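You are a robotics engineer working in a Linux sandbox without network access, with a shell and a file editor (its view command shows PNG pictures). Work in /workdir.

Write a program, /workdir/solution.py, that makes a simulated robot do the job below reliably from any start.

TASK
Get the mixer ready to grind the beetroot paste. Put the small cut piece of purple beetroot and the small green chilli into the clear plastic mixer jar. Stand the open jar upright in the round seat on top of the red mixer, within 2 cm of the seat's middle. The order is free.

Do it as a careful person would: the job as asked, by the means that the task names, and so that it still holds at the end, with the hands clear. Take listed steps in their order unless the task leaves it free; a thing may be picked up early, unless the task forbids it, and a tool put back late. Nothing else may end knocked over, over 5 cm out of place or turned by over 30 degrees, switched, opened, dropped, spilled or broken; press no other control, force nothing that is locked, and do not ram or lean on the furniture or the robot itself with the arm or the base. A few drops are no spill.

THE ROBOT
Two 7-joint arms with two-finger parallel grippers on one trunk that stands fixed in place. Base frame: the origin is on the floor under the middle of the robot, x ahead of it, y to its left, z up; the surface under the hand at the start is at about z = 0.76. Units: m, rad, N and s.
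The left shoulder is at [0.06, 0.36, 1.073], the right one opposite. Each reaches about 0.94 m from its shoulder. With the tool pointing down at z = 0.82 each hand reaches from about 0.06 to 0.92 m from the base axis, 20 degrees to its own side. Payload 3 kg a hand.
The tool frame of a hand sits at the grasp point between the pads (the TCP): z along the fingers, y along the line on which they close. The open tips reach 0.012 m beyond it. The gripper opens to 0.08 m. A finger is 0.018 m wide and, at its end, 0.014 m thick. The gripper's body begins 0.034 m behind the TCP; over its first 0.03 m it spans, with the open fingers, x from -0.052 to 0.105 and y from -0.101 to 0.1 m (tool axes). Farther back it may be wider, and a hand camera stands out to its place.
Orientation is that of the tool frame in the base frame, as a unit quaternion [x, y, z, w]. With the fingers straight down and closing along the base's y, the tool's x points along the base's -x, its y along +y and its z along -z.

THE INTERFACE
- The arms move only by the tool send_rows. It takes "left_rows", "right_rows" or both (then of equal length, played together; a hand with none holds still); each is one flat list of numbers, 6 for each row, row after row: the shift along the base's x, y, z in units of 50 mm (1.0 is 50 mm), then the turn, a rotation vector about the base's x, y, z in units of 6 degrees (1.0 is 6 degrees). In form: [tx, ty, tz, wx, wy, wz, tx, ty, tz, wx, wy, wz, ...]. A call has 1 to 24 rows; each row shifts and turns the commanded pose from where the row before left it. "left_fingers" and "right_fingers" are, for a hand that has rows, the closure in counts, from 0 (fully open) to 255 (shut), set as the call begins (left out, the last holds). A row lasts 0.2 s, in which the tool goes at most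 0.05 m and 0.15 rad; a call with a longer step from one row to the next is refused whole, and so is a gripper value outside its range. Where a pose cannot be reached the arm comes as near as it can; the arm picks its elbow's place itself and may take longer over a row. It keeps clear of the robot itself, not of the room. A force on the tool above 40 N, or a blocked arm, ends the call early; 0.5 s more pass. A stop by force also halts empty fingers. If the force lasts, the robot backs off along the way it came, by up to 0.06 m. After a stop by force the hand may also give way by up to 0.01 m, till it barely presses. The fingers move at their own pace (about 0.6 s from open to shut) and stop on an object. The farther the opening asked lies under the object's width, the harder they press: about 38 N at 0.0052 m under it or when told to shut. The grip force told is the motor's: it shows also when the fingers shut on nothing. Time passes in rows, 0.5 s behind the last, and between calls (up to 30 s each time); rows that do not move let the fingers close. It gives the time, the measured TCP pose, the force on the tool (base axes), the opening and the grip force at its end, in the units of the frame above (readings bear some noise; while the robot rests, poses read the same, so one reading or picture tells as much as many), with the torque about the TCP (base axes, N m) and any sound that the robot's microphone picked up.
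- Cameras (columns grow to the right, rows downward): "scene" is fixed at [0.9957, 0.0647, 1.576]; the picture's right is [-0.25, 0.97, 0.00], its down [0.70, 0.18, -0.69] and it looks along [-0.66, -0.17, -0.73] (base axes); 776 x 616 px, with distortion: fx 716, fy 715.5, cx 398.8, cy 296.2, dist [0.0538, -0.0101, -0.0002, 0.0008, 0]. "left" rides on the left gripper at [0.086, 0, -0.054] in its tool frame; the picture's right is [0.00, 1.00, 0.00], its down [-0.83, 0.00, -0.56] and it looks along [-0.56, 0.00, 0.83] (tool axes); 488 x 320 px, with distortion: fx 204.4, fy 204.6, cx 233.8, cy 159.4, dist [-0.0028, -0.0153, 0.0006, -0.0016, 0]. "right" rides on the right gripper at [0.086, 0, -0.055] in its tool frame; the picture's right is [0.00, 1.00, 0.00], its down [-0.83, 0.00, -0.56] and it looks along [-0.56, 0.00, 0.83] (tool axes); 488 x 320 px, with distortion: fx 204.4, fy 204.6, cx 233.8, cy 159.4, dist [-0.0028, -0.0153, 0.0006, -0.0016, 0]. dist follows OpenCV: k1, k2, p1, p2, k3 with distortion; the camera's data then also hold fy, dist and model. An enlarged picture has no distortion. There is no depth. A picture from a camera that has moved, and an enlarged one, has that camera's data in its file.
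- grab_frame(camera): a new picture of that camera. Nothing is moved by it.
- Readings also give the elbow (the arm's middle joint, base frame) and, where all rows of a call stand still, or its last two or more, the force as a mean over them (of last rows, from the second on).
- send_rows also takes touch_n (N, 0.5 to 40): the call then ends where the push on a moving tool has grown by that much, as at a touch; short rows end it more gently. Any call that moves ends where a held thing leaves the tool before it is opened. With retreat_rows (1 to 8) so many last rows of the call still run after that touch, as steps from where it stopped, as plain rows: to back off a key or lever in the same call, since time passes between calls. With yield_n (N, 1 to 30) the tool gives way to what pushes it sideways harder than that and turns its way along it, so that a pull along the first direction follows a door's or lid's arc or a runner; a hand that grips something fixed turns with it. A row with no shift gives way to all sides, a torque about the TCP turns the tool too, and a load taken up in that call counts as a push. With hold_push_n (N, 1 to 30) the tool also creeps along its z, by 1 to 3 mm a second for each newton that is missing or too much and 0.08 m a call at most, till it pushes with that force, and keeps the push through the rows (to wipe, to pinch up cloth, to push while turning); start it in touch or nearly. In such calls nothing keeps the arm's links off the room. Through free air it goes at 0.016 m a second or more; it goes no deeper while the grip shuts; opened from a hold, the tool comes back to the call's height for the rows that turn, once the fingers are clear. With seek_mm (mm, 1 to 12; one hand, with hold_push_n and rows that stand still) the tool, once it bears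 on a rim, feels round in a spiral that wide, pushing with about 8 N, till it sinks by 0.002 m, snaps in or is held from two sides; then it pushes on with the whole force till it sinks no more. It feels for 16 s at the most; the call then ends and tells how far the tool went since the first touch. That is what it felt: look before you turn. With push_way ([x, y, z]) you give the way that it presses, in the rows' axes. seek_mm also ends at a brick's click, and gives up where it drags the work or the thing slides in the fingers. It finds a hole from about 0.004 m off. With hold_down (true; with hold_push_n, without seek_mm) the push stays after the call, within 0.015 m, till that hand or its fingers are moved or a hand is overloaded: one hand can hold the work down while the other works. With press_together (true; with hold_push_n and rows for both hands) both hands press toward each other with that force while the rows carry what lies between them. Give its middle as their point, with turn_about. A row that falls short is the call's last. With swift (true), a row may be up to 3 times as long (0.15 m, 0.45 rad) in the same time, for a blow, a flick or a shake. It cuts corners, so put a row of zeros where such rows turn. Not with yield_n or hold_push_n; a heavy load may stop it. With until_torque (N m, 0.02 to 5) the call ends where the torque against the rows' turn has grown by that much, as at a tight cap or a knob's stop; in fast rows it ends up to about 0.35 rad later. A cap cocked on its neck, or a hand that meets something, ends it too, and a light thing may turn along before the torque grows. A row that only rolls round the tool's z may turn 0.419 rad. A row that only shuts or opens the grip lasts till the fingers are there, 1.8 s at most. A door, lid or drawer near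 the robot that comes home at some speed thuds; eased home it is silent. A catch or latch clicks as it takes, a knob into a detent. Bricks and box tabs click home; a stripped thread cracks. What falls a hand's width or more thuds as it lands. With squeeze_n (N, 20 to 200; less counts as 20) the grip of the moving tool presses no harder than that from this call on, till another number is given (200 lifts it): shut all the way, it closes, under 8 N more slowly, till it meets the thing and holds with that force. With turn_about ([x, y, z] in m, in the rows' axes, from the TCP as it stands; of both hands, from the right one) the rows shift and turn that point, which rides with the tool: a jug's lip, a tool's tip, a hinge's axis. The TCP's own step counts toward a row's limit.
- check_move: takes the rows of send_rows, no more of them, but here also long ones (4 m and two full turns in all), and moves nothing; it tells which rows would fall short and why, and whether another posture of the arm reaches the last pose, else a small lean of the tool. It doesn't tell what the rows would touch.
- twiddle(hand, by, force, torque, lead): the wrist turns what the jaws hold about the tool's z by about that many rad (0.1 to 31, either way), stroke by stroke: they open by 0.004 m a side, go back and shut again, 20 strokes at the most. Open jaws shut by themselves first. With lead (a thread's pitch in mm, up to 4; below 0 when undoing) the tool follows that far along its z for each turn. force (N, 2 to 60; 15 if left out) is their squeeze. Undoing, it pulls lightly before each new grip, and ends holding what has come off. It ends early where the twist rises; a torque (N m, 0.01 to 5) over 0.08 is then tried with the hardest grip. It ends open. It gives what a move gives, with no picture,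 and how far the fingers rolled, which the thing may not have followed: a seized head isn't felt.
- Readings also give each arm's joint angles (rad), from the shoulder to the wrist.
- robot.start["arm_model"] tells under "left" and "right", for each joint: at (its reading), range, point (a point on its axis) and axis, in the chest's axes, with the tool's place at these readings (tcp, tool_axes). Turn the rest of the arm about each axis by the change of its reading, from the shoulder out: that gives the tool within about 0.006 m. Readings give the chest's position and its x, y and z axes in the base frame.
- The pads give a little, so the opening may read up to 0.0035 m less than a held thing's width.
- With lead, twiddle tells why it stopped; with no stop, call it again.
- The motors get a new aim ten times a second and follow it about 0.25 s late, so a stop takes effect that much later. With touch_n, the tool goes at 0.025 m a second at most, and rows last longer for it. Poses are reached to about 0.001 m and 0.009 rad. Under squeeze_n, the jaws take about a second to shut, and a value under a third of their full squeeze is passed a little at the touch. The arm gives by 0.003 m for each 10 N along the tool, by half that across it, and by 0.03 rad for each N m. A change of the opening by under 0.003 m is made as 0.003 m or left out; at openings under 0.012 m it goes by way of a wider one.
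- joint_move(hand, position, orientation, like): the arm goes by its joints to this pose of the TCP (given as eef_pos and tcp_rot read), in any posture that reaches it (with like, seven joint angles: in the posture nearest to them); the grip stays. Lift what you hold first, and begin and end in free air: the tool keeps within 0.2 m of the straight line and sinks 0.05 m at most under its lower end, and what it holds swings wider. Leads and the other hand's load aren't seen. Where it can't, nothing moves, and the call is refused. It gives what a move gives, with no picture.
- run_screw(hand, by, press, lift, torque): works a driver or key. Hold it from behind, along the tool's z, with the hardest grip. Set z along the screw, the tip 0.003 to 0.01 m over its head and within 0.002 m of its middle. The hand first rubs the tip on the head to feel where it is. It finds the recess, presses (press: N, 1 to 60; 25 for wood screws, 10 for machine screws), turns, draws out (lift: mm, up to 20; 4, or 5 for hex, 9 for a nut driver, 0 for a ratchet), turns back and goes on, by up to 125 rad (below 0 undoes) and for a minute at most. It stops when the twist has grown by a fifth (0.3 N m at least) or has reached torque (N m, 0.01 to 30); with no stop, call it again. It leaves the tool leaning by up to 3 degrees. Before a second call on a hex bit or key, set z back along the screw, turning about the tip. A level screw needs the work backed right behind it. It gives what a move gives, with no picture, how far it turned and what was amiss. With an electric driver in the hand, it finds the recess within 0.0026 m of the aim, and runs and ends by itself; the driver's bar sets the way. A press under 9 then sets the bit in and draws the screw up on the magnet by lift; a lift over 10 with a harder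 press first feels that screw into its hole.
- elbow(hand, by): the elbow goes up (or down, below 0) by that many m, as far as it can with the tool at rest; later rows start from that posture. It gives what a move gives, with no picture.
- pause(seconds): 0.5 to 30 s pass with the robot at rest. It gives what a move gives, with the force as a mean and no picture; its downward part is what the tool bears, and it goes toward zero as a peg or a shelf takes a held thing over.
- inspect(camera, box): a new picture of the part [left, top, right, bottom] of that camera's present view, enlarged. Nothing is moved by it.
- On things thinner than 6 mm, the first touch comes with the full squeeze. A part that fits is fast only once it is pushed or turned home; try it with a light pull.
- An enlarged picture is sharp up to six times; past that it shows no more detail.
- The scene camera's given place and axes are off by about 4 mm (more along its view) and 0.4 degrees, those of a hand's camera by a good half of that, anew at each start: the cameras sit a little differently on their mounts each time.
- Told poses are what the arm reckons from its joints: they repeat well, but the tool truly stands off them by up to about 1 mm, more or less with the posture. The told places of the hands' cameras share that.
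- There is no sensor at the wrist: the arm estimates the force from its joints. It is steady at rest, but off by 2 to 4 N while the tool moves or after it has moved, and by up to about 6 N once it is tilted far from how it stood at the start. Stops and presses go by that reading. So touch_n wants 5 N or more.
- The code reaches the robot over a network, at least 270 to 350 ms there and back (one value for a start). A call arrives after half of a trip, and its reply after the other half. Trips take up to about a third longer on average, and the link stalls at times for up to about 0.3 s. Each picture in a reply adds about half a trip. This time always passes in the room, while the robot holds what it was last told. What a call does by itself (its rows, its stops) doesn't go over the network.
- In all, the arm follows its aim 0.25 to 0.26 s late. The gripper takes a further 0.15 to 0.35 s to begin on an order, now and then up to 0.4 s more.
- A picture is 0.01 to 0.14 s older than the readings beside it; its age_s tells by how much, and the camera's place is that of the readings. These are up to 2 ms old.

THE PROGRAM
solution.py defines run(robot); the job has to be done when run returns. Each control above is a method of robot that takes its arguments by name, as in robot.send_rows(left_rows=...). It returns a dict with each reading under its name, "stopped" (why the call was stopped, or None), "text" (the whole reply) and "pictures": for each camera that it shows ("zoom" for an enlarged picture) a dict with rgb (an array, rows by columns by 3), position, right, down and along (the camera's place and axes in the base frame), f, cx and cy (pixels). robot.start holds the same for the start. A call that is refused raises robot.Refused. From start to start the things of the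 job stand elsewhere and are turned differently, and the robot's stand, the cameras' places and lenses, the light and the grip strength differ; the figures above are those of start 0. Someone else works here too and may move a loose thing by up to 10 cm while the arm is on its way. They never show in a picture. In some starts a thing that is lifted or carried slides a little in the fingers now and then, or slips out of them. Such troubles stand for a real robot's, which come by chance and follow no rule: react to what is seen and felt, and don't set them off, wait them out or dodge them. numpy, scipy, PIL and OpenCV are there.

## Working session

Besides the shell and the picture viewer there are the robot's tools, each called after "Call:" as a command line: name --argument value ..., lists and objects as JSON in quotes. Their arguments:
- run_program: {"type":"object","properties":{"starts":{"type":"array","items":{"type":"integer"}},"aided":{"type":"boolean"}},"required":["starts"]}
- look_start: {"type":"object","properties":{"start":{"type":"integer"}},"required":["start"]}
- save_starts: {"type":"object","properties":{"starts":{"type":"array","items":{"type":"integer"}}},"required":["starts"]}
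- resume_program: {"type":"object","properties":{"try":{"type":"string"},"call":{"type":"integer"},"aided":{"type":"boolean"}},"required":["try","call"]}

Start 0 reads:
time: 0.0
left_eef_pos: [0.5215, 0.2321, 1.1041]
left_tcp_rot: [0.002, 1.0, 0.0, 0.0]
left_contact_force: [0.0, 0.0, 0.0]
left_moment: [0.0, 0.0, 0.0]
left_opening: 0.08
left_grip_force: 0.1
left_joint angles: [0.131, -0.232, 0.131, 2.239, 0.033, 1.133, 0.241]
left_elbow: [0.0649, 0.3482, 1.399]
right_eef_pos: [0.5907, -0.2377, 1.1327]
right_tcp_rot: [0.0, 1.0, 0.0, 0.0]
right_contact_force: [0.0, 0.0, 0.0]
right_moment: [0.0, 0.0, 0.0]
right_opening: 0.08
right_grip_force: 0.1
right_joint angles: [0.14, -0.049, 0.084, 1.965, 0.005, 1.223, 0.223]
right_elbow: [0.1248, -0.3438, 1.3931]
chest position: [0.0002, 0.0, 1.0732]
chest axes: [[1.0, 0.0004, 0.0], [-0.0004, 1.0, 0.0], [0.0, 0.0, 1.0]]
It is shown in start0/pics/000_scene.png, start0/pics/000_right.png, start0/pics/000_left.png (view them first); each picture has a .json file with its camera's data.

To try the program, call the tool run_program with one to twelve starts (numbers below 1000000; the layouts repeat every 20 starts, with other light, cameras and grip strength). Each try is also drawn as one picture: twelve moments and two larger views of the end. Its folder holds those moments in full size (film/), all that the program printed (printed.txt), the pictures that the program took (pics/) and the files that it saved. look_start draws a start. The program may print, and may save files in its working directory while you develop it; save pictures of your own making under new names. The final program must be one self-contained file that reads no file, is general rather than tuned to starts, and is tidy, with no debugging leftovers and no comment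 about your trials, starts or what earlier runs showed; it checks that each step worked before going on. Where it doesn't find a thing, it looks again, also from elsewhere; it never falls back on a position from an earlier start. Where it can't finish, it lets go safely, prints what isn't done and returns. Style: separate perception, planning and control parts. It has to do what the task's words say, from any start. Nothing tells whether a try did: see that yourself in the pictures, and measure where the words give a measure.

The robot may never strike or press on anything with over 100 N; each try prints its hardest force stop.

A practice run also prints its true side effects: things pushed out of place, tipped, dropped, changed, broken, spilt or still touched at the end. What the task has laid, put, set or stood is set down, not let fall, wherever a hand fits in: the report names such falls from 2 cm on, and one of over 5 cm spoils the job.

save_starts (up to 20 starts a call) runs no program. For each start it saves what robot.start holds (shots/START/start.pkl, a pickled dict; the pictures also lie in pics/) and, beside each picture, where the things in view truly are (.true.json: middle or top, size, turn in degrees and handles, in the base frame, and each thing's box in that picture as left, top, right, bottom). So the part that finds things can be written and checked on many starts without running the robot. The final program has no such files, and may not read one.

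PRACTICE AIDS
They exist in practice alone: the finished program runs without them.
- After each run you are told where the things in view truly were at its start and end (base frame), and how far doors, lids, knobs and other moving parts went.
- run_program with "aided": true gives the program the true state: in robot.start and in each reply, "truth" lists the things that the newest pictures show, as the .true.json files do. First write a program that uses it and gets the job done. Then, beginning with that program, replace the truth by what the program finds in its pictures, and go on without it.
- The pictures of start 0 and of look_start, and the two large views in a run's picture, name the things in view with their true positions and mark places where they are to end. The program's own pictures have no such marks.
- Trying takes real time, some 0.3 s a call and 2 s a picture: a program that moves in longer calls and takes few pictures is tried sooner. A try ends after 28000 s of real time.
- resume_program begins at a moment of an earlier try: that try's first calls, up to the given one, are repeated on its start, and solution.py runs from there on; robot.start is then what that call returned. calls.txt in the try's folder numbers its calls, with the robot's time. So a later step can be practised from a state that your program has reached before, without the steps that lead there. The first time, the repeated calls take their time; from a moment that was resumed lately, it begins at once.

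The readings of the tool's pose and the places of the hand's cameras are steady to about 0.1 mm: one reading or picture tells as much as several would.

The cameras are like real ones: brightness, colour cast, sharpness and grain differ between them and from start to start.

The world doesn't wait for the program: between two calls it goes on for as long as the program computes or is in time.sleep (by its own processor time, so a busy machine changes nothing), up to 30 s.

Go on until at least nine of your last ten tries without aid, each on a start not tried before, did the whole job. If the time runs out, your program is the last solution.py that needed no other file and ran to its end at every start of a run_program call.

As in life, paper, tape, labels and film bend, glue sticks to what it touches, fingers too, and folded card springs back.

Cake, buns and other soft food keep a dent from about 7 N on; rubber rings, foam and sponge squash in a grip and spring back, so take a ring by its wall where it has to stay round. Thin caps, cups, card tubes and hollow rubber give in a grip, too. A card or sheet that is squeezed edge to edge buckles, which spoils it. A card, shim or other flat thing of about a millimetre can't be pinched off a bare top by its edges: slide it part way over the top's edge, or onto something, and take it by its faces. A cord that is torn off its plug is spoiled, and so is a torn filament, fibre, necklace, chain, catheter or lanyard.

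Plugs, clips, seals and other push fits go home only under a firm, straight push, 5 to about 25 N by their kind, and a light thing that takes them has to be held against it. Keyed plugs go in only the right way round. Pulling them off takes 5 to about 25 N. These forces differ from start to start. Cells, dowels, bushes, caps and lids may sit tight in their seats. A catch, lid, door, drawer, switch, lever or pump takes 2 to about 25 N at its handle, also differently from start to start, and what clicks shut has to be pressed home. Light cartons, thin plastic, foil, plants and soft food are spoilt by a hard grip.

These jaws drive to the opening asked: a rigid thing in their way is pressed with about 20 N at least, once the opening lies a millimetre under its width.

```bash
cd /workdir; ls -laR . | head -50; cat start0/pics/*.json; nproc; python3 -c "import cv2, scipy, numpy; print(cv2.__version__, scipy.__version__, numpy.__version__)"
```

```text
.:
total 16
drwxr-xr-x  4 agent agent 4096 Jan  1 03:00 .
drwxr-xr-x 22 root  root  4096 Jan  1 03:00 ..
drwxr-xr-x  2 agent agent 4096 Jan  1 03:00 pics
drwxr-xr-x  3 agent agent 4096 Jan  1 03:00 start0

./pics:
total 8
drwxr-xr-x 2 agent agent 4096 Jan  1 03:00 .
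drwxr-xr-x 4 agent agent 4096 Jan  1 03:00 ..

./start0:
total 12
drwxr-xr-x 3 agent agent 4096 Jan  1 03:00 .
drwxr-xr-x 4 agent agent 4096 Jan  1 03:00 ..
drwxr-xr-x 2 agent agent 4096 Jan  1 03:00 pics

./start0/pics:
total 1132
drwxr-xr-x 2 agent agent   4096 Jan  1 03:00 .
drwxr-xr-x 3 agent agent   4096 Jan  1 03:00 ..
-rw-r--r-- 1 agent agent    274 Jan  1  1970 000_left.json
-rw-r--r-- 1 agent agent 247766 Jan  1  1970 000_left.png
-rw-r--r-- 1 agent agent    274 Jan  1  1970 000_right.json
-rw-r--r-- 1 agent agent 271140 Jan  1  1970 000_right.png
-rw-r--r-- 1 agent agent    276 Jan  1  1970 000_scene.json
-rw-r--r-- 1 agent agent 612075 Jan  1  1970 000_scene.png
{"position": [0.4362, 0.2331, 1.1583], "right": [0.0028, 1.0, 0.0002], "down": [0.827, -0.0025, 0.5623], "along": [0.5623, -0.0014, -0.827], "f": 204.4, "cx": 233.8, "cy": 159.4, "fy": 204.6, "dist": [-0.0028, -0.0153, 0.0006, -0.0016, 0], "model": "radial", "age_s": 0.054}{"position": [0.5049, -0.2377, 1.1868], "right": [-0.0006, 1.0, 0.0002], "down": [0.8272, 0.0003, 0.562], "along": [0.562, 0.0006, -0.8272], "f": 204.4, "cx": 233.8, "cy": 159.4, "fy": 204.6, "dist": [-0.0028, -0.0153, 0.0006, -0.0016, 0], "model": "radial", "age_s": 0.024}{"position": [0.9957, 0.0647, 1.576], "right": [-0.2527, 0.9675, 0.0], "down": [0.7036, 0.1838, -0.6864], "along": [-0.6641, -0.1735, -0.7272], "f": 716.0, "cx": 398.8, "cy": 296.2, "fy": 715.5, "dist": [0.0538, -0.0101, -0.0002, 0.0008, 0], "model": "radial", "age_s": 0.022}2
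4.12.0 1.16.1 2.3.5
```

View /workdir/start0/pics/000_scene.png

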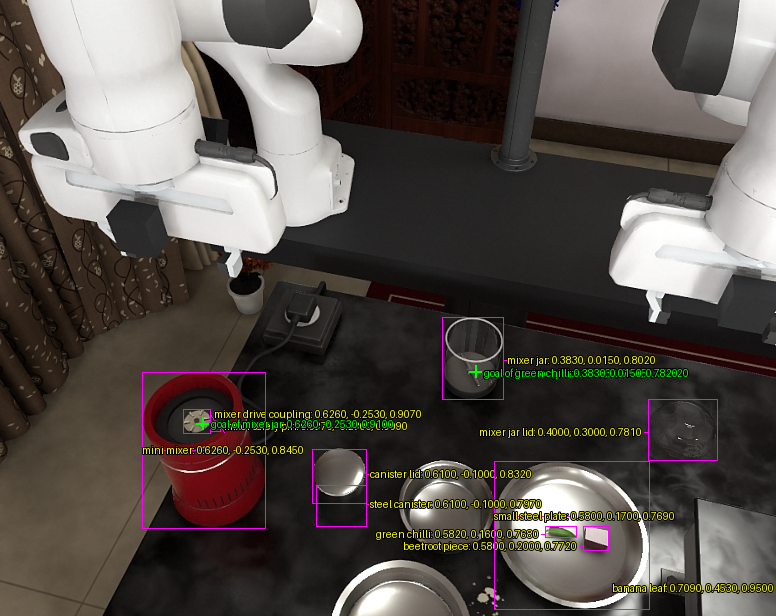

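View /workdir/start0/pics/000_right.png

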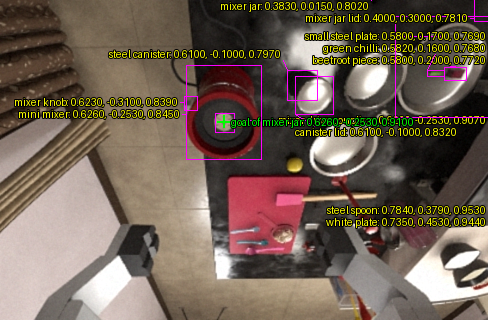

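View /workdir/start0/pics/000_left.png

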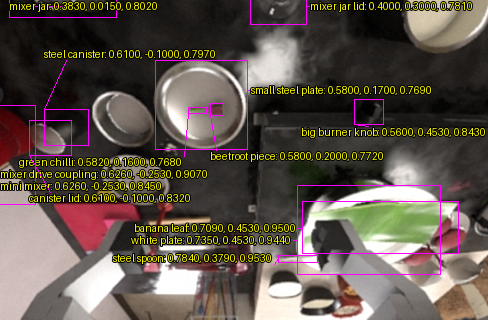

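Call:
save_starts --starts '[0,1,2,3,4,5,6,7,8,9,10,11,12,13,14,15,16,17,18,19]'

```text
shots/0: start.pkl, pics/000_scene.true.json, pics/000_right.true.json, pics/000_left.true.json
shots/1: start.pkl, pics/000_scene.true.json, pics/000_right.true.json, pics/000_left.true.json
shots/2: start.pkl, pics/000_scene.true.json, pics/000_right.true.json, pics/000_left.true.json
shots/3: start.pkl, pics/000_scene.true.json, pics/000_right.true.json, pics/000_left.true.json
shots/4: start.pkl, pics/000_scene.true.json, pics/000_right.true.json, pics/000_left.true.json
shots/5: start.pkl, pics/000_scene.true.json, pics/000_right.true.json, pics/000_left.true.json
shots/6: start.pkl, pics/000_scene.true.json, pics/000_right.true.json, pics/000_left.true.json
shots/7: start.pkl, pics/000_scene.true.json, pics/000_right.true.json, pics/000_left.true.json
shots/8: start.pkl, pics/000_scene.true.json, pics/000_right.true.json, pics/000_left.true.json
shots/9: start.pkl, pics/000_scene.true.json, pics/000_right.true.json, pics/000_left.true.json
shots/10: start.pkl, pics/000_scene.true.json, pics/000_right.true.json, pics/000_left.true.json
shots/11: start.pkl, pics/000_scene.true.json, pics/000_right.true.json, pics/000_left.true.json
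shots/12: start.pkl, pics/000_scene.true.json, pics/000_right.true.json, pics/000_left.true.json
shots/13: start.pkl, pics/000_scene.true.json, pics/000_right.true.json, pics/000_left.true.json
shots/14: start.pkl, pics/000_scene.true.json, pics/000_right.true.json, pics/000_left.true.json
shots/15: start.pkl, pics/000_scene.true.json, pics/000_right.true.json, pics/000_left.true.json
shots/16: start.pkl, pics/000_scene.true.json, pics/000_right.true.json, pics/000_left.true.json
shots/17: start.pkl, pics/000_scene.true.json, pics/000_right.true.json, pics/000_left.true.json
shots/18: start.pkl, pics/000_scene.true.json, pics/000_right.true.json, pics/000_left.true.json
shots/19: start.pkl, pics/000_scene.true.json, pics/000_right.true.json, pics/000_left.true.json
```

```bash
cd /workdir; ls shots/0 shots/0/pics; cat shots/0/pics/000_scene.true.json; echo; python3 -c "
import pickle
d=pickle.load(open('shots/0/start.pkl','rb'))
for k,v in d.items():
    if k=='pictures':
        for c,p in v.items(): print(c,{a:(b if a!='rgb' else b.shape) for a,b in p.items()})
    else: print(k,v)
"
```

```text
shots/0:
pics
start.pkl

shots/0/pics:
000_left.json
000_left.png
000_left.true.json
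000_right.json
000_right.png
000_right.true.json
000_scene.json
000_scene.png
000_scene.true.json
{"time_s": 0.0, "things": [{"name": "beetroot piece", "centre": [0.58, 0.2, 0.772], "size": [0.026, 0.018, 0.016], "yaw": 90.0, "tilt": 0, "foot_top_z": [0.764, 0.78], "box": [583, 526, 608, 550]}, {"name": "mixer jar", "centre": [0.383, 0.015, 0.802], "size": [0.076, 0.076, 0.085], "yaw": 34.0, "tilt": 0, "foot_top_z": [0.76, 0.845], "box": [442, 317, 503, 399]}, {"name": "green chilli", "centre": [0.582, 0.16, 0.768], "size": [0.037, 0.01, 0.009], "yaw": 93.0, "tilt": 63, "foot_top_z": [0.76, 0.775], "box": [545, 526, 576, 537]}, {"name": "mixer seat", "top": [0.626, -0.253, 0.91], "size": [0.082, 0.082], "yaw": 177.0}, {"name": "mixer safety pin", "centre": [0.627, -0.23, 0.909], "moves": "slides", "axis": [0.0, 0.0, -1.0], "now": -0.0, "shut_open": [0.0, 0.004], "box": [211, 421, 220, 431]}, {"name": "mixer drive coupling", "centre": [0.626, -0.253, 0.907], "moves": "turns", "axis": [0.0, 0.0, 1.0], "pivot": [0.626, -0.253, 0.905], "now": 0.0, "shut_open": [0.0, 360.0], "box": [183, 409, 210, 433]}, {"name": "mini mixer", "centre": [0.626, -0.253, 0.845], "size": [0.112, 0.112, 0.17], "yaw": 177.0, "tilt": 0, "foot_top_z": [0.76, 0.93], "box": [142, 372, 265, 528]}, {"name": "mixer knob", "centre": [0.623, -0.31, 0.839], "handles": [[0.623, -0.317, 0.839]], "moves": "turns", "axis": [-0.05, -1.0, 0.0], "pivot": [0.624, -0.303, 0.839], "now": 0.0, "shut_open": [0.0, 60.0]}, {"name": "banana leaf", "centre": [0.709, 0.453, 0.95], "corners": [[0.648, 0.555, 0.959], [0.666, 0.342, 0.958], [0.77, 0.351, 0.954], [0.752, 0.564, 0.955]], "top_z": 0.959, "own_corners": [[0.77, 0.351, 0.954], [0.752, 0.564, 0.955], [0.648, 0.555, 0.959], [0.666, 0.342, 0.958]], "lies_open": 1.0, "box":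 [805, 580, 809, 595]}, {"name": "canister lid", "centre": [0.61, -0.1, 0.832], "size": [0.067, 0.065, 0.019], "yaw": 90.0, "tilt": 0, "foot_top_z": [0.822, 0.841], "box": [312, 449, 366, 503]}, {"name": "steel spoon", "centre": [0.784, 0.379, 0.953], "size": [0.135, 0.027, 0.007], "yaw": 92.0, "tilt": 8, "foot_top_z": [0.939, 0.966]}, {"name": "big burner knob", "centre": [0.56, 0.453, 0.843], "handles": [[0.551, 0.453, 0.843]], "moves": "turns", "axis": [-1.0, 0.0, 0.0], "pivot": [0.57, 0.453, 0.843], "now": 0.0, "shut_open": [0.0, 160.0]}, {"name": "white plate", "centre": [0.735, 0.453, 0.944], "size": [0.23, 0.23, 0.022], "yaw": 90.0, "tilt": 0, "foot_top_z": [0.933, 0.955]}, {"name": "small steel plate", "centre": [0.58, 0.17, 0.769], "size": [0.176, 0.172, 0.018], "yaw": 90.0, "tilt": 0, "foot_top_z": [0.76, 0.778], "box": [494, 461, 649, 609]}, {"name": "mixer jar lid", "centre": [0.4, 0.3, 0.781], "size": [0.084, 0.082, 0.042], "yaw": 90.0, "tilt": 0, "foot_top_z": [0.76, 0.802], "box": [648, 399, 717, 460]}, {"name": "steel canister", "centre": [0.61, -0.1, 0.797], "size": [0.058, 0.058, 0.074], "yaw": 90.0, "tilt": 0, "foot_top_z": [0.76, 0.834], "box": [316, 485, 366, 526]}]}
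stopped None
text time: 0.0
left_eef_pos: [0.5215, 0.2321, 1.1041]
left_tcp_rot: [0.002, 1.0, 0.0, 0.0]
left_contact_force: [0.0, 0.0, 0.0]
left_moment: [0.0, 0.0, 0.0]
left_opening: 0.08
left_grip_force: 0.1
left_joint angles: [0.131, -0.232, 0.131, 2.239, 0.033, 1.133, 0.241]
left_elbow: [0.0649, 0.3482, 1.399]
right_eef_pos: [0.5907, -0.2377, 1.1327]
right_tcp_rot: [0.0, 1.0, 0.0, 0.0]
right_contact_force: [0.0, 0.0, 0.0]
right_moment: [0.0, 0.0, 0.0]
right_opening: 0.08
right_grip_force: 0.1
right_joint angles: [0.14, -0.049, 0.084, 1.965, 0.005, 1.223, 0.223]
right_elbow: [0.1248, -0.3438, 1.3931]
chest position: [0.0002, 0.0, 1.0732]
chest axes: [[1.0, 0.0004, 0.0], [-0.0004, 1.0, 0.0], [0.0, 0.0, 1.0]]
time 0.0
left_eef_pos [0.5215, 0.2321, 1.1041]
left_tcp_rot [0.002, 1.0, 0.0, 0.0]
left_contact_force [0.0, 0.0, 0.0]
left_moment [0.0, 0.0, 0.0]
left_opening 0.08
left_grip_force 0.1
left_joint angles [0.131, -0.232, 0.131, 2.239, 0.033, 1.133, 0.241]
left_elbow [0.0649, 0.3482, 1.399]
right_eef_pos [0.5907, -0.2377, 1.1327]
right_tcp_rot [0.0, 1.0, 0.0, 0.0]
right_contact_force [0.0, 0.0, 0.0]
right_moment [0.0, 0.0, 0.0]
right_opening 0.08
right_grip_force 0.1
right_joint angles [0.14, -0.049, 0.084, 1.965, 0.005, 1.223, 0.223]
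right_elbow [0.1248, -0.3438, 1.3931]
chest position [0.0002, 0.0, 1.0732]
chest axes [[1.0, 0.0004, 0.0], [-0.0004, 1.0, 0.0], [0.0, 0.0, 1.0]]
scene {'position': array([0.9957, 0.0647, 1.576 ]), 'right': array([-0.2527,  0.9675,  0.    ]), 'down': array([ 0.7036,  0.1838, -0.6864]), 'along': array([-0.6641, -0.1735, -0.7272]), 'f': 716.0, 'cx': 398.8, 'cy': 296.2, 'fy': 715.5, 'dist': array([ 0.0538, -0.0101, -0.0002,  0.0008,  0.    ]), 'model': 'radial', 'age_s': 0.022, 'rgb': (616, 776, 3)}
right {'position': array([ 0.5049, -0.2377,  1.1868]), 'right': array([-6.e-04,  1.e+00,  2.e-04]), 'down': array([8.272e-01, 3.000e-04, 5.620e-01]), 'along': array([ 5.620e-01,  6.000e-04, -8.272e-01]), 'f': 204.4, 'cx': 233.8, 'cy': 159.4, 'fy': 204.6, 'dist': array([-0.0028, -0.0153,  0.0006, -0.0016,  0.    ]), 'model': 'radial', 'age_s': 0.024, 'rgb': (320, 488, 3)}
left {'position': array([0.4362, 0.2331, 1.1583]), 'right': array([2.8e-03, 1.0e+00, 2.0e-04]), 'down': array([ 0.827 , -0.0025,  0.5623]), 'along': array([ 0.5623, -0.0014, -0.827 ]), 'f': 204.4, 'cx': 233.8, 'cy': 159.4, 'fy': 204.6, 'dist': array([-0.0028, -0.0153,  0.0006, -0.0016,  0.    ]), 'model': 'radial', 'age_s': 0.054, 'rgb': (320, 488, 3)}
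arm_model {'left': {'at': [0.13073, -0.23161, 0.13142, 2.23943, 0.03281, 1.13237, 0.2412], 'range': [[-2.86234, 2.86234], [-1.72788, 1.72788], [-2.86234, 2.86234], [0.10472, 3.03687], [-2.86234, 2.86234], [-0.57596, 3.12414], [-3.64774, 2.07694]], 'point': [[0.06, 0.36, 0.0], [0.06, 0.36, 0.0], [-0.0119, 0.3695, 0.3076], [0.0656, 0.3484, 0.3263], [0.4362, 0.2531, 0.2379], [0.4362, 0.2531, 0.2379], [0.5216, 0.2318, 0.1309]], 'axis': [[0.0, 0.0, -1.0], [0.1303, 0.9915, 0.0], [0.2276, -0.0299, -0.9733], [0.2556, 0.9663, 0.0301], [-0.8784, 0.2192, 0.4247], [0.2423, 0.9702, 0.0004], [0.0001, -0.0004, 1.0]], 'slides': [False, False, False, False, False, False, False], 'tcp': [0.5216, 0.2318, 0.0309], 'tool_axes': [[-1.0, 0.0035, 0.0001], [0.0035, 1.0, 0.0004], [-0.0001, 0.0004, -1.0]]}, 'right': {'at': [0.14032, -0.04817, 0.0843, 1.96576, 0.00471, 1.22435, 0.2234], 'range': [[-2.86234, 2.86234], [-1.72788, 1.72788], [-2.86234, 2.86234], [0.10472, 3.03687], [-2.86234, 2.86234], [-0.57596, 3.12414], [-3.64774, 2.07694]], 'point': [[0.06, -0.36, 0.0], [0.06, -0.36, 0.0], [0.0449, -0.3621, 0.3156], [0.1253, -0.3438, 0.3196], [0.5047, -0.2573, 0.2666], [0.5047, -0.2573, 0.2666], [0.5905, -0.2379, 0.1596]], 'axis': [[0.0, 0.0, 1.0], [-0.1399, 0.9902, 0.0], [-0.0477, -0.0067, 0.9988], [-0.2226, 0.9749, -0.0041], [0.9171, 0.208, -0.34], [-0.221, 0.9753, 0.0003], [-0.0005, 0.0002, -1.0]], 'slides': [False, False, False, False, False, False, False], 'tcp': [0.5904, -0.2378, 0.0596], 'tool_axes': [[-1.0, 0.0005, 0.0005], [0.0005, 1.0, 0.0002], [-0.0005, 0.0002, -1.0]]}}
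```

```bash
cd /workdir; mkdir -p dev out; cat > dev/tab.py <<'E'
import json,pickle,numpy as np
names=set()
for s in range(20):
    T={}
    for c in ('scene','left','right'):
        for t in json.load(open(f'shots/{s}/pics/000_{c}.true.json'))['things']:
            T.setdefault(t['name'],t); names.add(t['name'])
    d=pickle.load(open(f'shots/{s}/start.pkl','rb'))
    print('---',s,'L',d['left_eef_pos'],'R',d['right_eef_pos'],'cam',d['pictures']['scene']['position'],d['pictures']['scene']['f'],d['pictures']['left']['f'],d['pictures']['left']['rgb'].shape, d['chest position'])
    for n in ('beetroot piece','green chilli','mixer jar','mixer seat','mixer safety pin','small steel plate','mixer jar lid','steel canister'):
        t=T.get(n)
        if t: print('  ',n,t.get('centre',t.get('top')),t.get('size'),t.get('yaw'),t.get('tilt'),t.get('foot_top_z'))
        else: print('  ',n,'MISSING')
print(names)
E
python3 dev/tab.py
python3 - <<'E'
from PIL import Image
for k in range(0,20,4):
    W=Image.new('RGB',(776*2,616*2))
    for i in range(4):
        W.paste(Image.open(f'/workdir/shots/{k+i}/pics/000_scene.png'),((i%2)*776,(i//2)*616))
    W.save(f'/workdir/out/m{k}.png')
E
```

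```text
--- 0 L [0.5215, 0.2321, 1.1041] R [0.5907, -0.2377, 1.1327] cam [0.9957 0.0647 1.576 ] 716.0 204.4 (320, 488, 3) [0.0002, 0.0, 1.0732]
   beetroot piece [0.58, 0.2, 0.772] [0.026, 0.018, 0.016] 90.0 0 [0.764, 0.78]
   green chilli [0.582, 0.16, 0.768] [0.037, 0.01, 0.009] 93.0 63 [0.76, 0.775]
   mixer jar [0.383, 0.015, 0.802] [0.076, 0.076, 0.085] 34.0 0 [0.76, 0.845]
   mixer seat [0.626, -0.253, 0.91] [0.082, 0.082] 177.0 None None
   mixer safety pin [0.627, -0.23, 0.909] None None None None
   small steel plate [0.58, 0.17, 0.769] [0.176, 0.172, 0.018] 90.0 0 [0.76, 0.778]
   mixer jar lid [0.4, 0.3, 0.781] [0.084, 0.082, 0.042] 90.0 0 [0.76, 0.802]
   steel canister [0.61, -0.1, 0.797] [0.058, 0.058, 0.074] 90.0 0 [0.76, 0.834]
--- 1 L [0.6599, 0.1689, 1.1133] R [0.5168, -0.2623, 1.1476] cam [ 1.0068 -0.5396  1.3868] 736.4 204.4 (320, 488, 3) [-0.0001, -0.0001, 1.0728]
   beetroot piece [0.63, 0.15, 0.772] [0.026, 0.018, 0.016] 90.0 0 [0.764, 0.78]
   green chilli [0.632, 0.111, 0.768] [0.037, 0.01, 0.009] 93.0 63 [0.76, 0.775]
   mixer jar [0.453, -0.079, 0.802] [0.076, 0.076, 0.085] 68.0 0 [0.76, 0.845]
   mixer seat [0.647, -0.288, 0.91] [0.082, 0.082] -16.0 None None
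   mixer safety pin [0.641, -0.31, 0.909] None None None None
   small steel plate [0.63, 0.12, 0.769] [0.176, 0.172, 0.018] 90.0 0 [0.76, 0.778]
   mixer jar lid MISSING
   steel canister MISSING
--- 2 L [0.5371, 0.2196, 1.1812] R [0.4749, -0.288, 1.1498] cam [ 0.0974 -0.7046  1.3833] 792.0 204.4 (320, 488, 3) [0.0001, -0.0001, 1.0731]
   beetroot piece [0.68, 0.1, 0.772] [0.026, 0.018, 0.016] 90.0 0 [0.764, 0.78]
   green chilli [0.682, 0.061, 0.768] [0.037, 0.01, 0.009] 93.0 63 [0.76, 0.775]
   mixer jar [0.463, -0.049, 0.802] [0.076, 0.076, 0.085] 177.0 0 [0.76, 0.845]
   mixer seat [0.614, -0.321, 0.91] [0.082, 0.082] -84.0 None None
   mixer safety pin MISSING
   small steel plate MISSING
   mixer jar lid [0.5, 0.2, 0.781] [0.084, 0.082, 0.042] 90.0 0 [0.76, 0.802]
   steel canister MISSING
--- 3 L [0.6741, 0.1761, 1.1394] R [0.5404, -0.2655, 1.204] cam [ 0.9206 -0.2302  1.6862] 677.8 204.4 (320, 488, 3) [0.0001, 0.0001, 1.0727]
   beetroot piece [0.68, 0.15, 0.772] [0.026, 0.018, 0.016] 90.0 0 [0.764, 0.78]
   green chilli [0.682, 0.11, 0.768] [0.037, 0.01, 0.009] 93.0 63 [0.76, 0.775]
   mixer jar [0.47, -0.083, 0.802] [0.076, 0.076, 0.085] 176.0 0 [0.76, 0.845]
   mixer seat [0.644, -0.314, 0.91] [0.082, 0.082] -176.0 None None
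   mixer safety pin [0.643, -0.291, 0.909] None None None None
   small steel plate [0.68, 0.12, 0.769] [0.176, 0.172, 0.018] 90.0 0 [0.76, 0.778]
   mixer jar lid [0.5, 0.25, 0.781] [0.084, 0.082, 0.042] 90.0 0 [0.76, 0.802]
   steel canister MISSING
--- 4 L [0.4997, 0.1453, 1.2015] R [0.6172, -0.3151, 1.1929] cam [ 0.3499 -0.7946  1.4253] 795.6 204.4 (320, 488, 3) [-0.0, 0.0001, 1.0729]
   beetroot piece [0.63, 0.1, 0.772] [0.026, 0.018, 0.016] 90.0 0 [0.764, 0.78]
   green chilli [0.632, 0.061, 0.768] [0.037, 0.01, 0.009] 93.0 63 [0.76, 0.775]
   mixer jar [0.381, -0.094, 0.802] [0.076, 0.076, 0.085] -35.0 0 [0.76, 0.845]
   mixer seat [0.528, -0.258, 0.91] [0.082, 0.082] -40.0 None None
   mixer safety pin [0.513, -0.275, 0.909] None None None None
   small steel plate MISSING
   mixer jar lid [0.45, 0.2, 0.781] [0.084, 0.082, 0.042] 90.0 0 [0.76, 0.802]
   steel canister [0.66, -0.2, 0.797] [0.058, 0.058, 0.074] 90.0 0 [0.76, 0.834]
--- 5 L [0.5652, 0.3569, 1.1174] R [0.5978, -0.2491, 1.1704] cam [1.0704 0.3598 1.4146] 699.8 204.4 (320, 488, 3) [-0.0, -0.0, 1.073]
   beetroot piece [0.63, 0.15, 0.772] [0.026, 0.018, 0.016] 90.0 0 [0.764, 0.78]
   green chilli [0.632, 0.11, 0.768] [0.037, 0.01, 0.009] 93.0 63 [0.76, 0.775]
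   mixer jar [0.445, 0.118, 0.802] [0.076, 0.076, 0.085] -108.0 0 [0.76, 0.845]
   mixer seat [0.566, -0.275, 0.91] [0.082, 0.082] -173.0 None None
   mixer safety pin MISSING
   small steel plate MISSING
   mixer jar lid [0.45, 0.25, 0.781] [0.084, 0.082, 0.042] 90.0 0 [0.76, 0.802]
   steel canister [0.66, -0.15, 0.797] [0.058, 0.058, 0.074] 90.0 0 [0.76, 0.834]
--- 6 L [0.5035, 0.1658, 1.1697] R [0.5945, -0.2478, 1.1721] cam [ 0.3575 -0.6834  1.6193] 821.6 204.4 (320, 488, 3) [-0.0, -0.0002, 1.0729]
   beetroot piece [0.58, 0.15, 0.772] [0.026, 0.018, 0.016] 90.0 0 [0.764, 0.78]
   green chilli [0.582, 0.11, 0.768] [0.037, 0.01, 0.009] 93.0 63 [0.76, 0.775]
   mixer jar [0.301, -0.009, 0.802] [0.076, 0.076, 0.085] 177.0 0 [0.76, 0.845]
   mixer seat [0.553, -0.298, 0.91] [0.082, 0.082] 76.0 None None
   mixer safety pin [0.575, -0.303, 0.909] None None None None
   small steel plate [0.58, 0.12, 0.769] [0.176, 0.172, 0.018] 90.0 0 [0.76, 0.778]
   mixer jar lid [0.4, 0.25, 0.781] [0.084, 0.082, 0.042] 90.0 0 [0.76, 0.802]
   steel canister [0.61, -0.15, 0.797] [0.058, 0.058, 0.074] 90.0 0 [0.76, 0.834]
--- 7 L [0.4615, 0.2773, 1.2038] R [0.4778, -0.2266, 1.1863] cam [ 1.2139 -0.1534  1.4912] 746.9 204.4 (320, 488, 3) [-0.0001, 0.0, 1.0729]
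   beetroot piece [0.63, 0.15, 0.772] [0.026, 0.018, 0.016] 90.0 0 [0.764, 0.78]
   green chilli [0.632, 0.111, 0.768] [0.037, 0.01, 0.009] 93.0 63 [0.76, 0.775]
   mixer jar [0.443, 0.094, 0.802] [0.076, 0.076, 0.085] -46.0 0 [0.76, 0.845]
   mixer seat [0.724, -0.294, 0.91] [0.082, 0.082] 40.0 None None
   mixer safety pin [0.739, -0.311, 0.909] None None None None
   small steel plate MISSING
   mixer jar lid [0.45, 0.25, 0.781] [0.084, 0.082, 0.042] 90.0 0 [0.76, 0.802]
   steel canister MISSING
--- 8 L [0.6059, 0.1974, 1.2041] R [0.5341, -0.2239, 1.2101] cam [ 1.0146 -0.9794  1.6664] 847.6 204.4 (320, 488, 3) [-0.0001, 0.0001, 1.0729]
   beetroot piece [0.68, 0.1, 0.772] [0.026, 0.018, 0.016] 90.0 0 [0.764, 0.78]
   green chilli [0.682, 0.061, 0.768] [0.037, 0.01, 0.009] 93.0 63 [0.76, 0.775]
   mixer jar [0.423, 0.013, 0.802] [0.076, 0.076, 0.085] 140.0 0 [0.76, 0.845]
   mixer seat [0.748, -0.334, 0.91] [0.082, 0.082] 79.0 None None
   mixer safety pin [0.771, -0.338, 0.909] None None None None
   small steel plate MISSING
   mixer jar lid [0.5, 0.2, 0.781] [0.084, 0.082, 0.042] 90.0 0 [0.76, 0.802]
   steel canister MISSING
--- 9 L [0.519, 0.1711, 1.1318] R [0.549, -0.3451, 1.1124] cam [1.3762 0.0495 1.5533] 847.6 204.4 (320, 488, 3) [-0.0001, 0.0001, 1.0729]
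   beetroot piece [0.58, 0.1, 0.772] [0.026, 0.018, 0.016] 90.0 0 [0.764, 0.78]
   green chilli [0.582, 0.06, 0.768] [0.037, 0.01, 0.009] 93.0 63 [0.76, 0.775]
   mixer jar [0.355, -0.032, 0.802] [0.076, 0.076, 0.085] 7.0 0 [0.76, 0.845]
   mixer seat [0.551, -0.323, 0.91] [0.082, 0.082] -103.0 None None
   mixer safety pin [0.529, -0.318, 0.909] None None None None
   small steel plate MISSING
   mixer jar lid MISSING
   steel canister [0.61, -0.2, 0.797] [0.058, 0.058, 0.074] 90.0 0 [0.76, 0.834]
--- 10 L [0.6043, 0.2484, 1.1371] R [0.5846, -0.2593, 1.1809] cam [ 0.9904 -0.202   1.6656] 612.3 204.4 (320, 488, 3) [-0.0, 0.0, 1.073]
   beetroot piece [0.68, 0.15, 0.772] [0.026, 0.018, 0.016] 90.0 0 [0.764, 0.78]
   green chilli [0.682, 0.111, 0.768] [0.037, 0.01, 0.009] 93.0 63 [0.76, 0.775]
   mixer jar [0.503, 0.106, 0.802] [0.076, 0.076, 0.085] -172.0 0 [0.76, 0.845]
   mixer seat [0.71, -0.285, 0.91] [0.082, 0.082] -101.0 None None
   mixer safety pin [0.688, -0.28, 0.909] None None None None
   small steel plate [0.68, 0.12, 0.769] [0.176, 0.172, 0.018] 90.0 0 [0.76, 0.778]
   mixer jar lid [0.5, 0.25, 0.781] [0.084, 0.082, 0.042] 90.0 0 [0.76, 0.802]
   steel canister MISSING
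--- 11 L [0.5686, 0.237, 1.2069] R [0.5197, -0.2721, 1.1455] cam [0.162  0.6333 1.4374] 770.2 204.4 (320, 488, 3) [-0.0001, 0.0, 1.073]
   beetroot piece [0.63, 0.15, 0.772] [0.026, 0.018, 0.016] 90.0 0 [0.764, 0.78]
   green chilli [0.632, 0.111, 0.768] [0.037, 0.01, 0.009] 93.0 63 [0.76, 0.775]
   mixer jar [0.406, -0.035, 0.802] [0.076, 0.076, 0.085] -39.0 0 [0.76, 0.845]
   mixer seat [0.678, -0.303, 0.91] [0.082, 0.082] -170.0 None None
   mixer safety pin MISSING
   small steel plate MISSING
   mixer jar lid [0.45, 0.25, 0.781] [0.084, 0.082, 0.042] 90.0 0 [0.76, 0.802]
   steel canister [0.66, -0.15, 0.797] [0.058, 0.058, 0.074] 90.0 0 [0.76, 0.834]
--- 12 L [0.6713, 0.1574, 1.1058] R [0.6098, -0.2427, 1.1473] cam [ 1.0268 -0.0574  1.6262] 707.5 204.4 (320, 488, 3) [-0.0001, 0.0001, 1.0731]
   beetroot piece [0.58, 0.15, 0.772] [0.026, 0.018, 0.016] 90.0 0 [0.764, 0.78]
   green chilli [0.582, 0.11, 0.768] [0.037, 0.01, 0.009] 93.0 63 [0.76, 0.775]
   mixer jar [0.405, -0.084, 0.802] [0.076, 0.076, 0.085] 169.0 0 [0.76, 0.845]
   mixer seat [0.703, -0.287, 0.91] [0.082, 0.082] 64.0 None None
   mixer safety pin [0.724, -0.297, 0.909] None None None None
   small steel plate [0.58, 0.12, 0.769] [0.176, 0.172, 0.018] 90.0 0 [0.76, 0.778]
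   mixer jar lid MISSING
   steel canister [0.61, -0.15, 0.797] [0.058, 0.058, 0.074] 90.0 0 [0.76, 0.834]
--- 13 L [0.5725, 0.2765, 1.1647] R [0.4818, -0.2457, 1.1903] cam [ 1.1454 -0.4237  1.4918] 634.6 204.4 (320, 488, 3) [0.0, 0.0, 1.073]
   beetroot piece [0.58, 0.15, 0.772] [0.026, 0.018, 0.016] 90.0 0 [0.764, 0.78]
   green chilli [0.582, 0.11, 0.768] [0.037, 0.01, 0.009] 93.0 63 [0.76, 0.775]
   mixer jar [0.336, 0.022, 0.802] [0.076, 0.076, 0.085] -106.0 0 [0.76, 0.845]
   mixer seat [0.753, -0.317, 0.912] [0.082, 0.082] -73.0 None None
   mixer safety pin [0.731, -0.324, 0.91] None None None None
   small steel plate [0.58, 0.12, 0.769] [0.176, 0.172, 0.018] 90.0 0 [0.76, 0.778]
   mixer jar lid [0.4, 0.25, 0.781] [0.084, 0.082, 0.042] 90.0 0 [0.76, 0.802]
   steel canister [0.61, -0.15, 0.797] [0.058, 0.058, 0.074] 90.0 0 [0.76, 0.834]
--- 14 L [0.5143, 0.2562, 1.1349] R [0.5638, -0.1957, 1.1991] cam [1.2131 0.1583 1.5089] 684.4 204.4 (320, 488, 3) [0.0001, 0.0, 1.0731]
   beetroot piece [0.68, 0.15, 0.772] [0.026, 0.018, 0.016] 90.0 0 [0.764, 0.78]
   green chilli [0.682, 0.111, 0.768] [0.037, 0.01, 0.009] 93.0 63 [0.76, 0.775]
   mixer jar [0.488, -0.024, 0.802] [0.076, 0.076, 0.085] -163.0 0 [0.76, 0.845]
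   mixer seat [0.769, -0.296, 0.91] [0.082, 0.082] 155.0 None None
   mixer safety pin [0.779, -0.275, 0.909] None None None None
   small steel plate [0.68, 0.12, 0.769] [0.176, 0.172, 0.018] 90.0 0 [0.76, 0.778]
   mixer jar lid [0.5, 0.25, 0.781] [0.084, 0.082, 0.042] 90.0 0 [0.76, 0.802]
   steel canister MISSING
--- 15 L [0.528, 0.1399, 1.1353] R [0.5098, -0.2831, 1.1936] cam [ 1.1119 -0.1931  1.5482] 659.8 204.4 (320, 488, 3) [0.0002, -0.0001, 1.0731]
   beetroot piece [0.58, 0.1, 0.772] [0.026, 0.018, 0.016] 90.0 0 [0.764, 0.78]
   green chilli [0.582, 0.06, 0.768] [0.037, 0.01, 0.009] 93.0 63 [0.76, 0.775]
   mixer jar [0.336, -0.044, 0.802] [0.076, 0.076, 0.085] -79.0 0 [0.76, 0.845]
   mixer seat [0.703, -0.334, 0.91] [0.082, 0.082] 53.0 None None
   mixer safety pin [0.722, -0.347, 0.909] None None None None
   small steel plate [0.58, 0.07, 0.769] [0.176, 0.172, 0.018] 90.0 0 [0.76, 0.778]
   mixer jar lid [0.4, 0.2, 0.781] [0.084, 0.082, 0.042] 90.0 0 [0.76, 0.802]
   steel canister [0.61, -0.2, 0.797] [0.058, 0.058, 0.074] 90.0 0 [0.76, 0.834]
--- 16 L [0.5372, 0.3692, 1.1891] R [0.6179, -0.1954, 1.1614] cam [1.0204 0.0598 1.5915] 662.4 204.4 (320, 488, 3) [-0.0001, 0.0, 1.073]
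   beetroot piece [0.63, 0.2, 0.772] [0.026, 0.018, 0.016] 90.0 0 [0.764, 0.78]
   green chilli [0.632, 0.161, 0.768] [0.037, 0.01, 0.009] 93.0 63 [0.76, 0.775]
   mixer jar [0.449, 0.121, 0.802] [0.076, 0.076, 0.085] -57.0 0 [0.76, 0.845]
   mixer seat [0.559, -0.228, 0.91] [0.082, 0.082] -122.0 None None
   mixer safety pin [0.54, -0.216, 0.909] None None None None
   small steel plate MISSING
   mixer jar lid MISSING
   steel canister [0.66, -0.1, 0.797] [0.058, 0.058, 0.074] 90.0 0 [0.76, 0.834]
--- 17 L [0.5753, 0.1753, 1.1691] R [0.4727, -0.2367, 1.1868] cam [ 1.258  -0.2618  1.4892] 721.1 204.4 (320, 488, 3) [0.0, -0.0001, 1.0732]
   beetroot piece [0.68, 0.1, 0.772] [0.026, 0.018, 0.016] 90.0 0 [0.764, 0.78]
   green chilli [0.682, 0.061, 0.768] [0.037, 0.01, 0.009] 93.0 63 [0.76, 0.775]
   mixer jar [0.565, -0.101, 0.802] [0.076, 0.076, 0.085] 10.0 0 [0.76, 0.845]
   mixer seat [0.821, -0.331, 0.91] [0.082, 0.082] 92.0 None None
   mixer safety pin MISSING
   small steel plate [0.68, 0.07, 0.769] [0.176, 0.172, 0.018] 90.0 0 [0.76, 0.778]
   mixer jar lid [0.5, 0.2, 0.781] [0.084, 0.082, 0.042] 90.0 0 [0.76, 0.802]
   steel canister MISSING
--- 18 L [0.4817, 0.224, 1.1134] R [0.5873, -0.1665, 1.1907] cam [ 0.2468 -0.7387  1.432 ] 847.6 204.4 (320, 488, 3) [0.0, -0.0001, 1.073]
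   beetroot piece [0.68, 0.2, 0.772] [0.026, 0.018, 0.016] 90.0 0 [0.764, 0.78]
   green chilli [0.682, 0.16, 0.768] [0.037, 0.01, 0.009] 93.0 63 [0.76, 0.775]
   mixer jar [0.475, 0.026, 0.802] [0.076, 0.076, 0.085] 57.0 0 [0.76, 0.845]
   mixer seat [0.573, -0.257, 0.91] [0.082, 0.082] -35.0 None None
   mixer safety pin [0.56, -0.276, 0.909] None None None None
   small steel plate [0.68, 0.17, 0.769] [0.176, 0.172, 0.018] 90.0 0 [0.76, 0.778]
   mixer jar lid [0.5, 0.3, 0.781] [0.084, 0.082, 0.042] 90.0 0 [0.76, 0.802]
   steel canister MISSING
--- 19 L [0.6074, 0.2289, 1.2067] R [0.5222, -0.3013, 1.1334] cam [ 1.1739 -0.2543  1.5699] 603.8 204.4 (320, 488, 3) [0.0, 0.0, 1.0729]
   beetroot piece [0.63, 0.15, 0.772] [0.026, 0.018, 0.016] 90.0 0 [0.764, 0.78]
   green chilli [0.632, 0.11, 0.768] [0.037, 0.01, 0.009] 93.0 63 [0.76, 0.775]
   mixer jar [0.418, -0.042, 0.802] [0.076, 0.076, 0.085] -32.0 0 [0.76, 0.845]
   mixer seat [0.813, -0.276, 0.91] [0.082, 0.082] 100.0 None None
   mixer safety pin [0.836, -0.272, 0.909] None None None None
   small steel plate MISSING
   mixer jar lid MISSING
   steel canister [0.66, -0.15, 0.797] [0.058, 0.058, 0.074] 90.0 0 [0.76, 0.834]
{'mixer seat', 'mixer knob', 'beetroot idli', 'mini mixer', 'canister lid', 'steel spoon', 'mixer cord', 'green chilli', 'mixer safety pin', 'mixer drive coupling', 'steel canister', 'beetroot piece', 'mixer jar', 'mixer jar lid', 'mixer plug', 'ribbed muddler', 'small steel plate', 'batter tub', 'mixer rotor', 'big burner knob', 'banana leaf', 'white plate'}
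```

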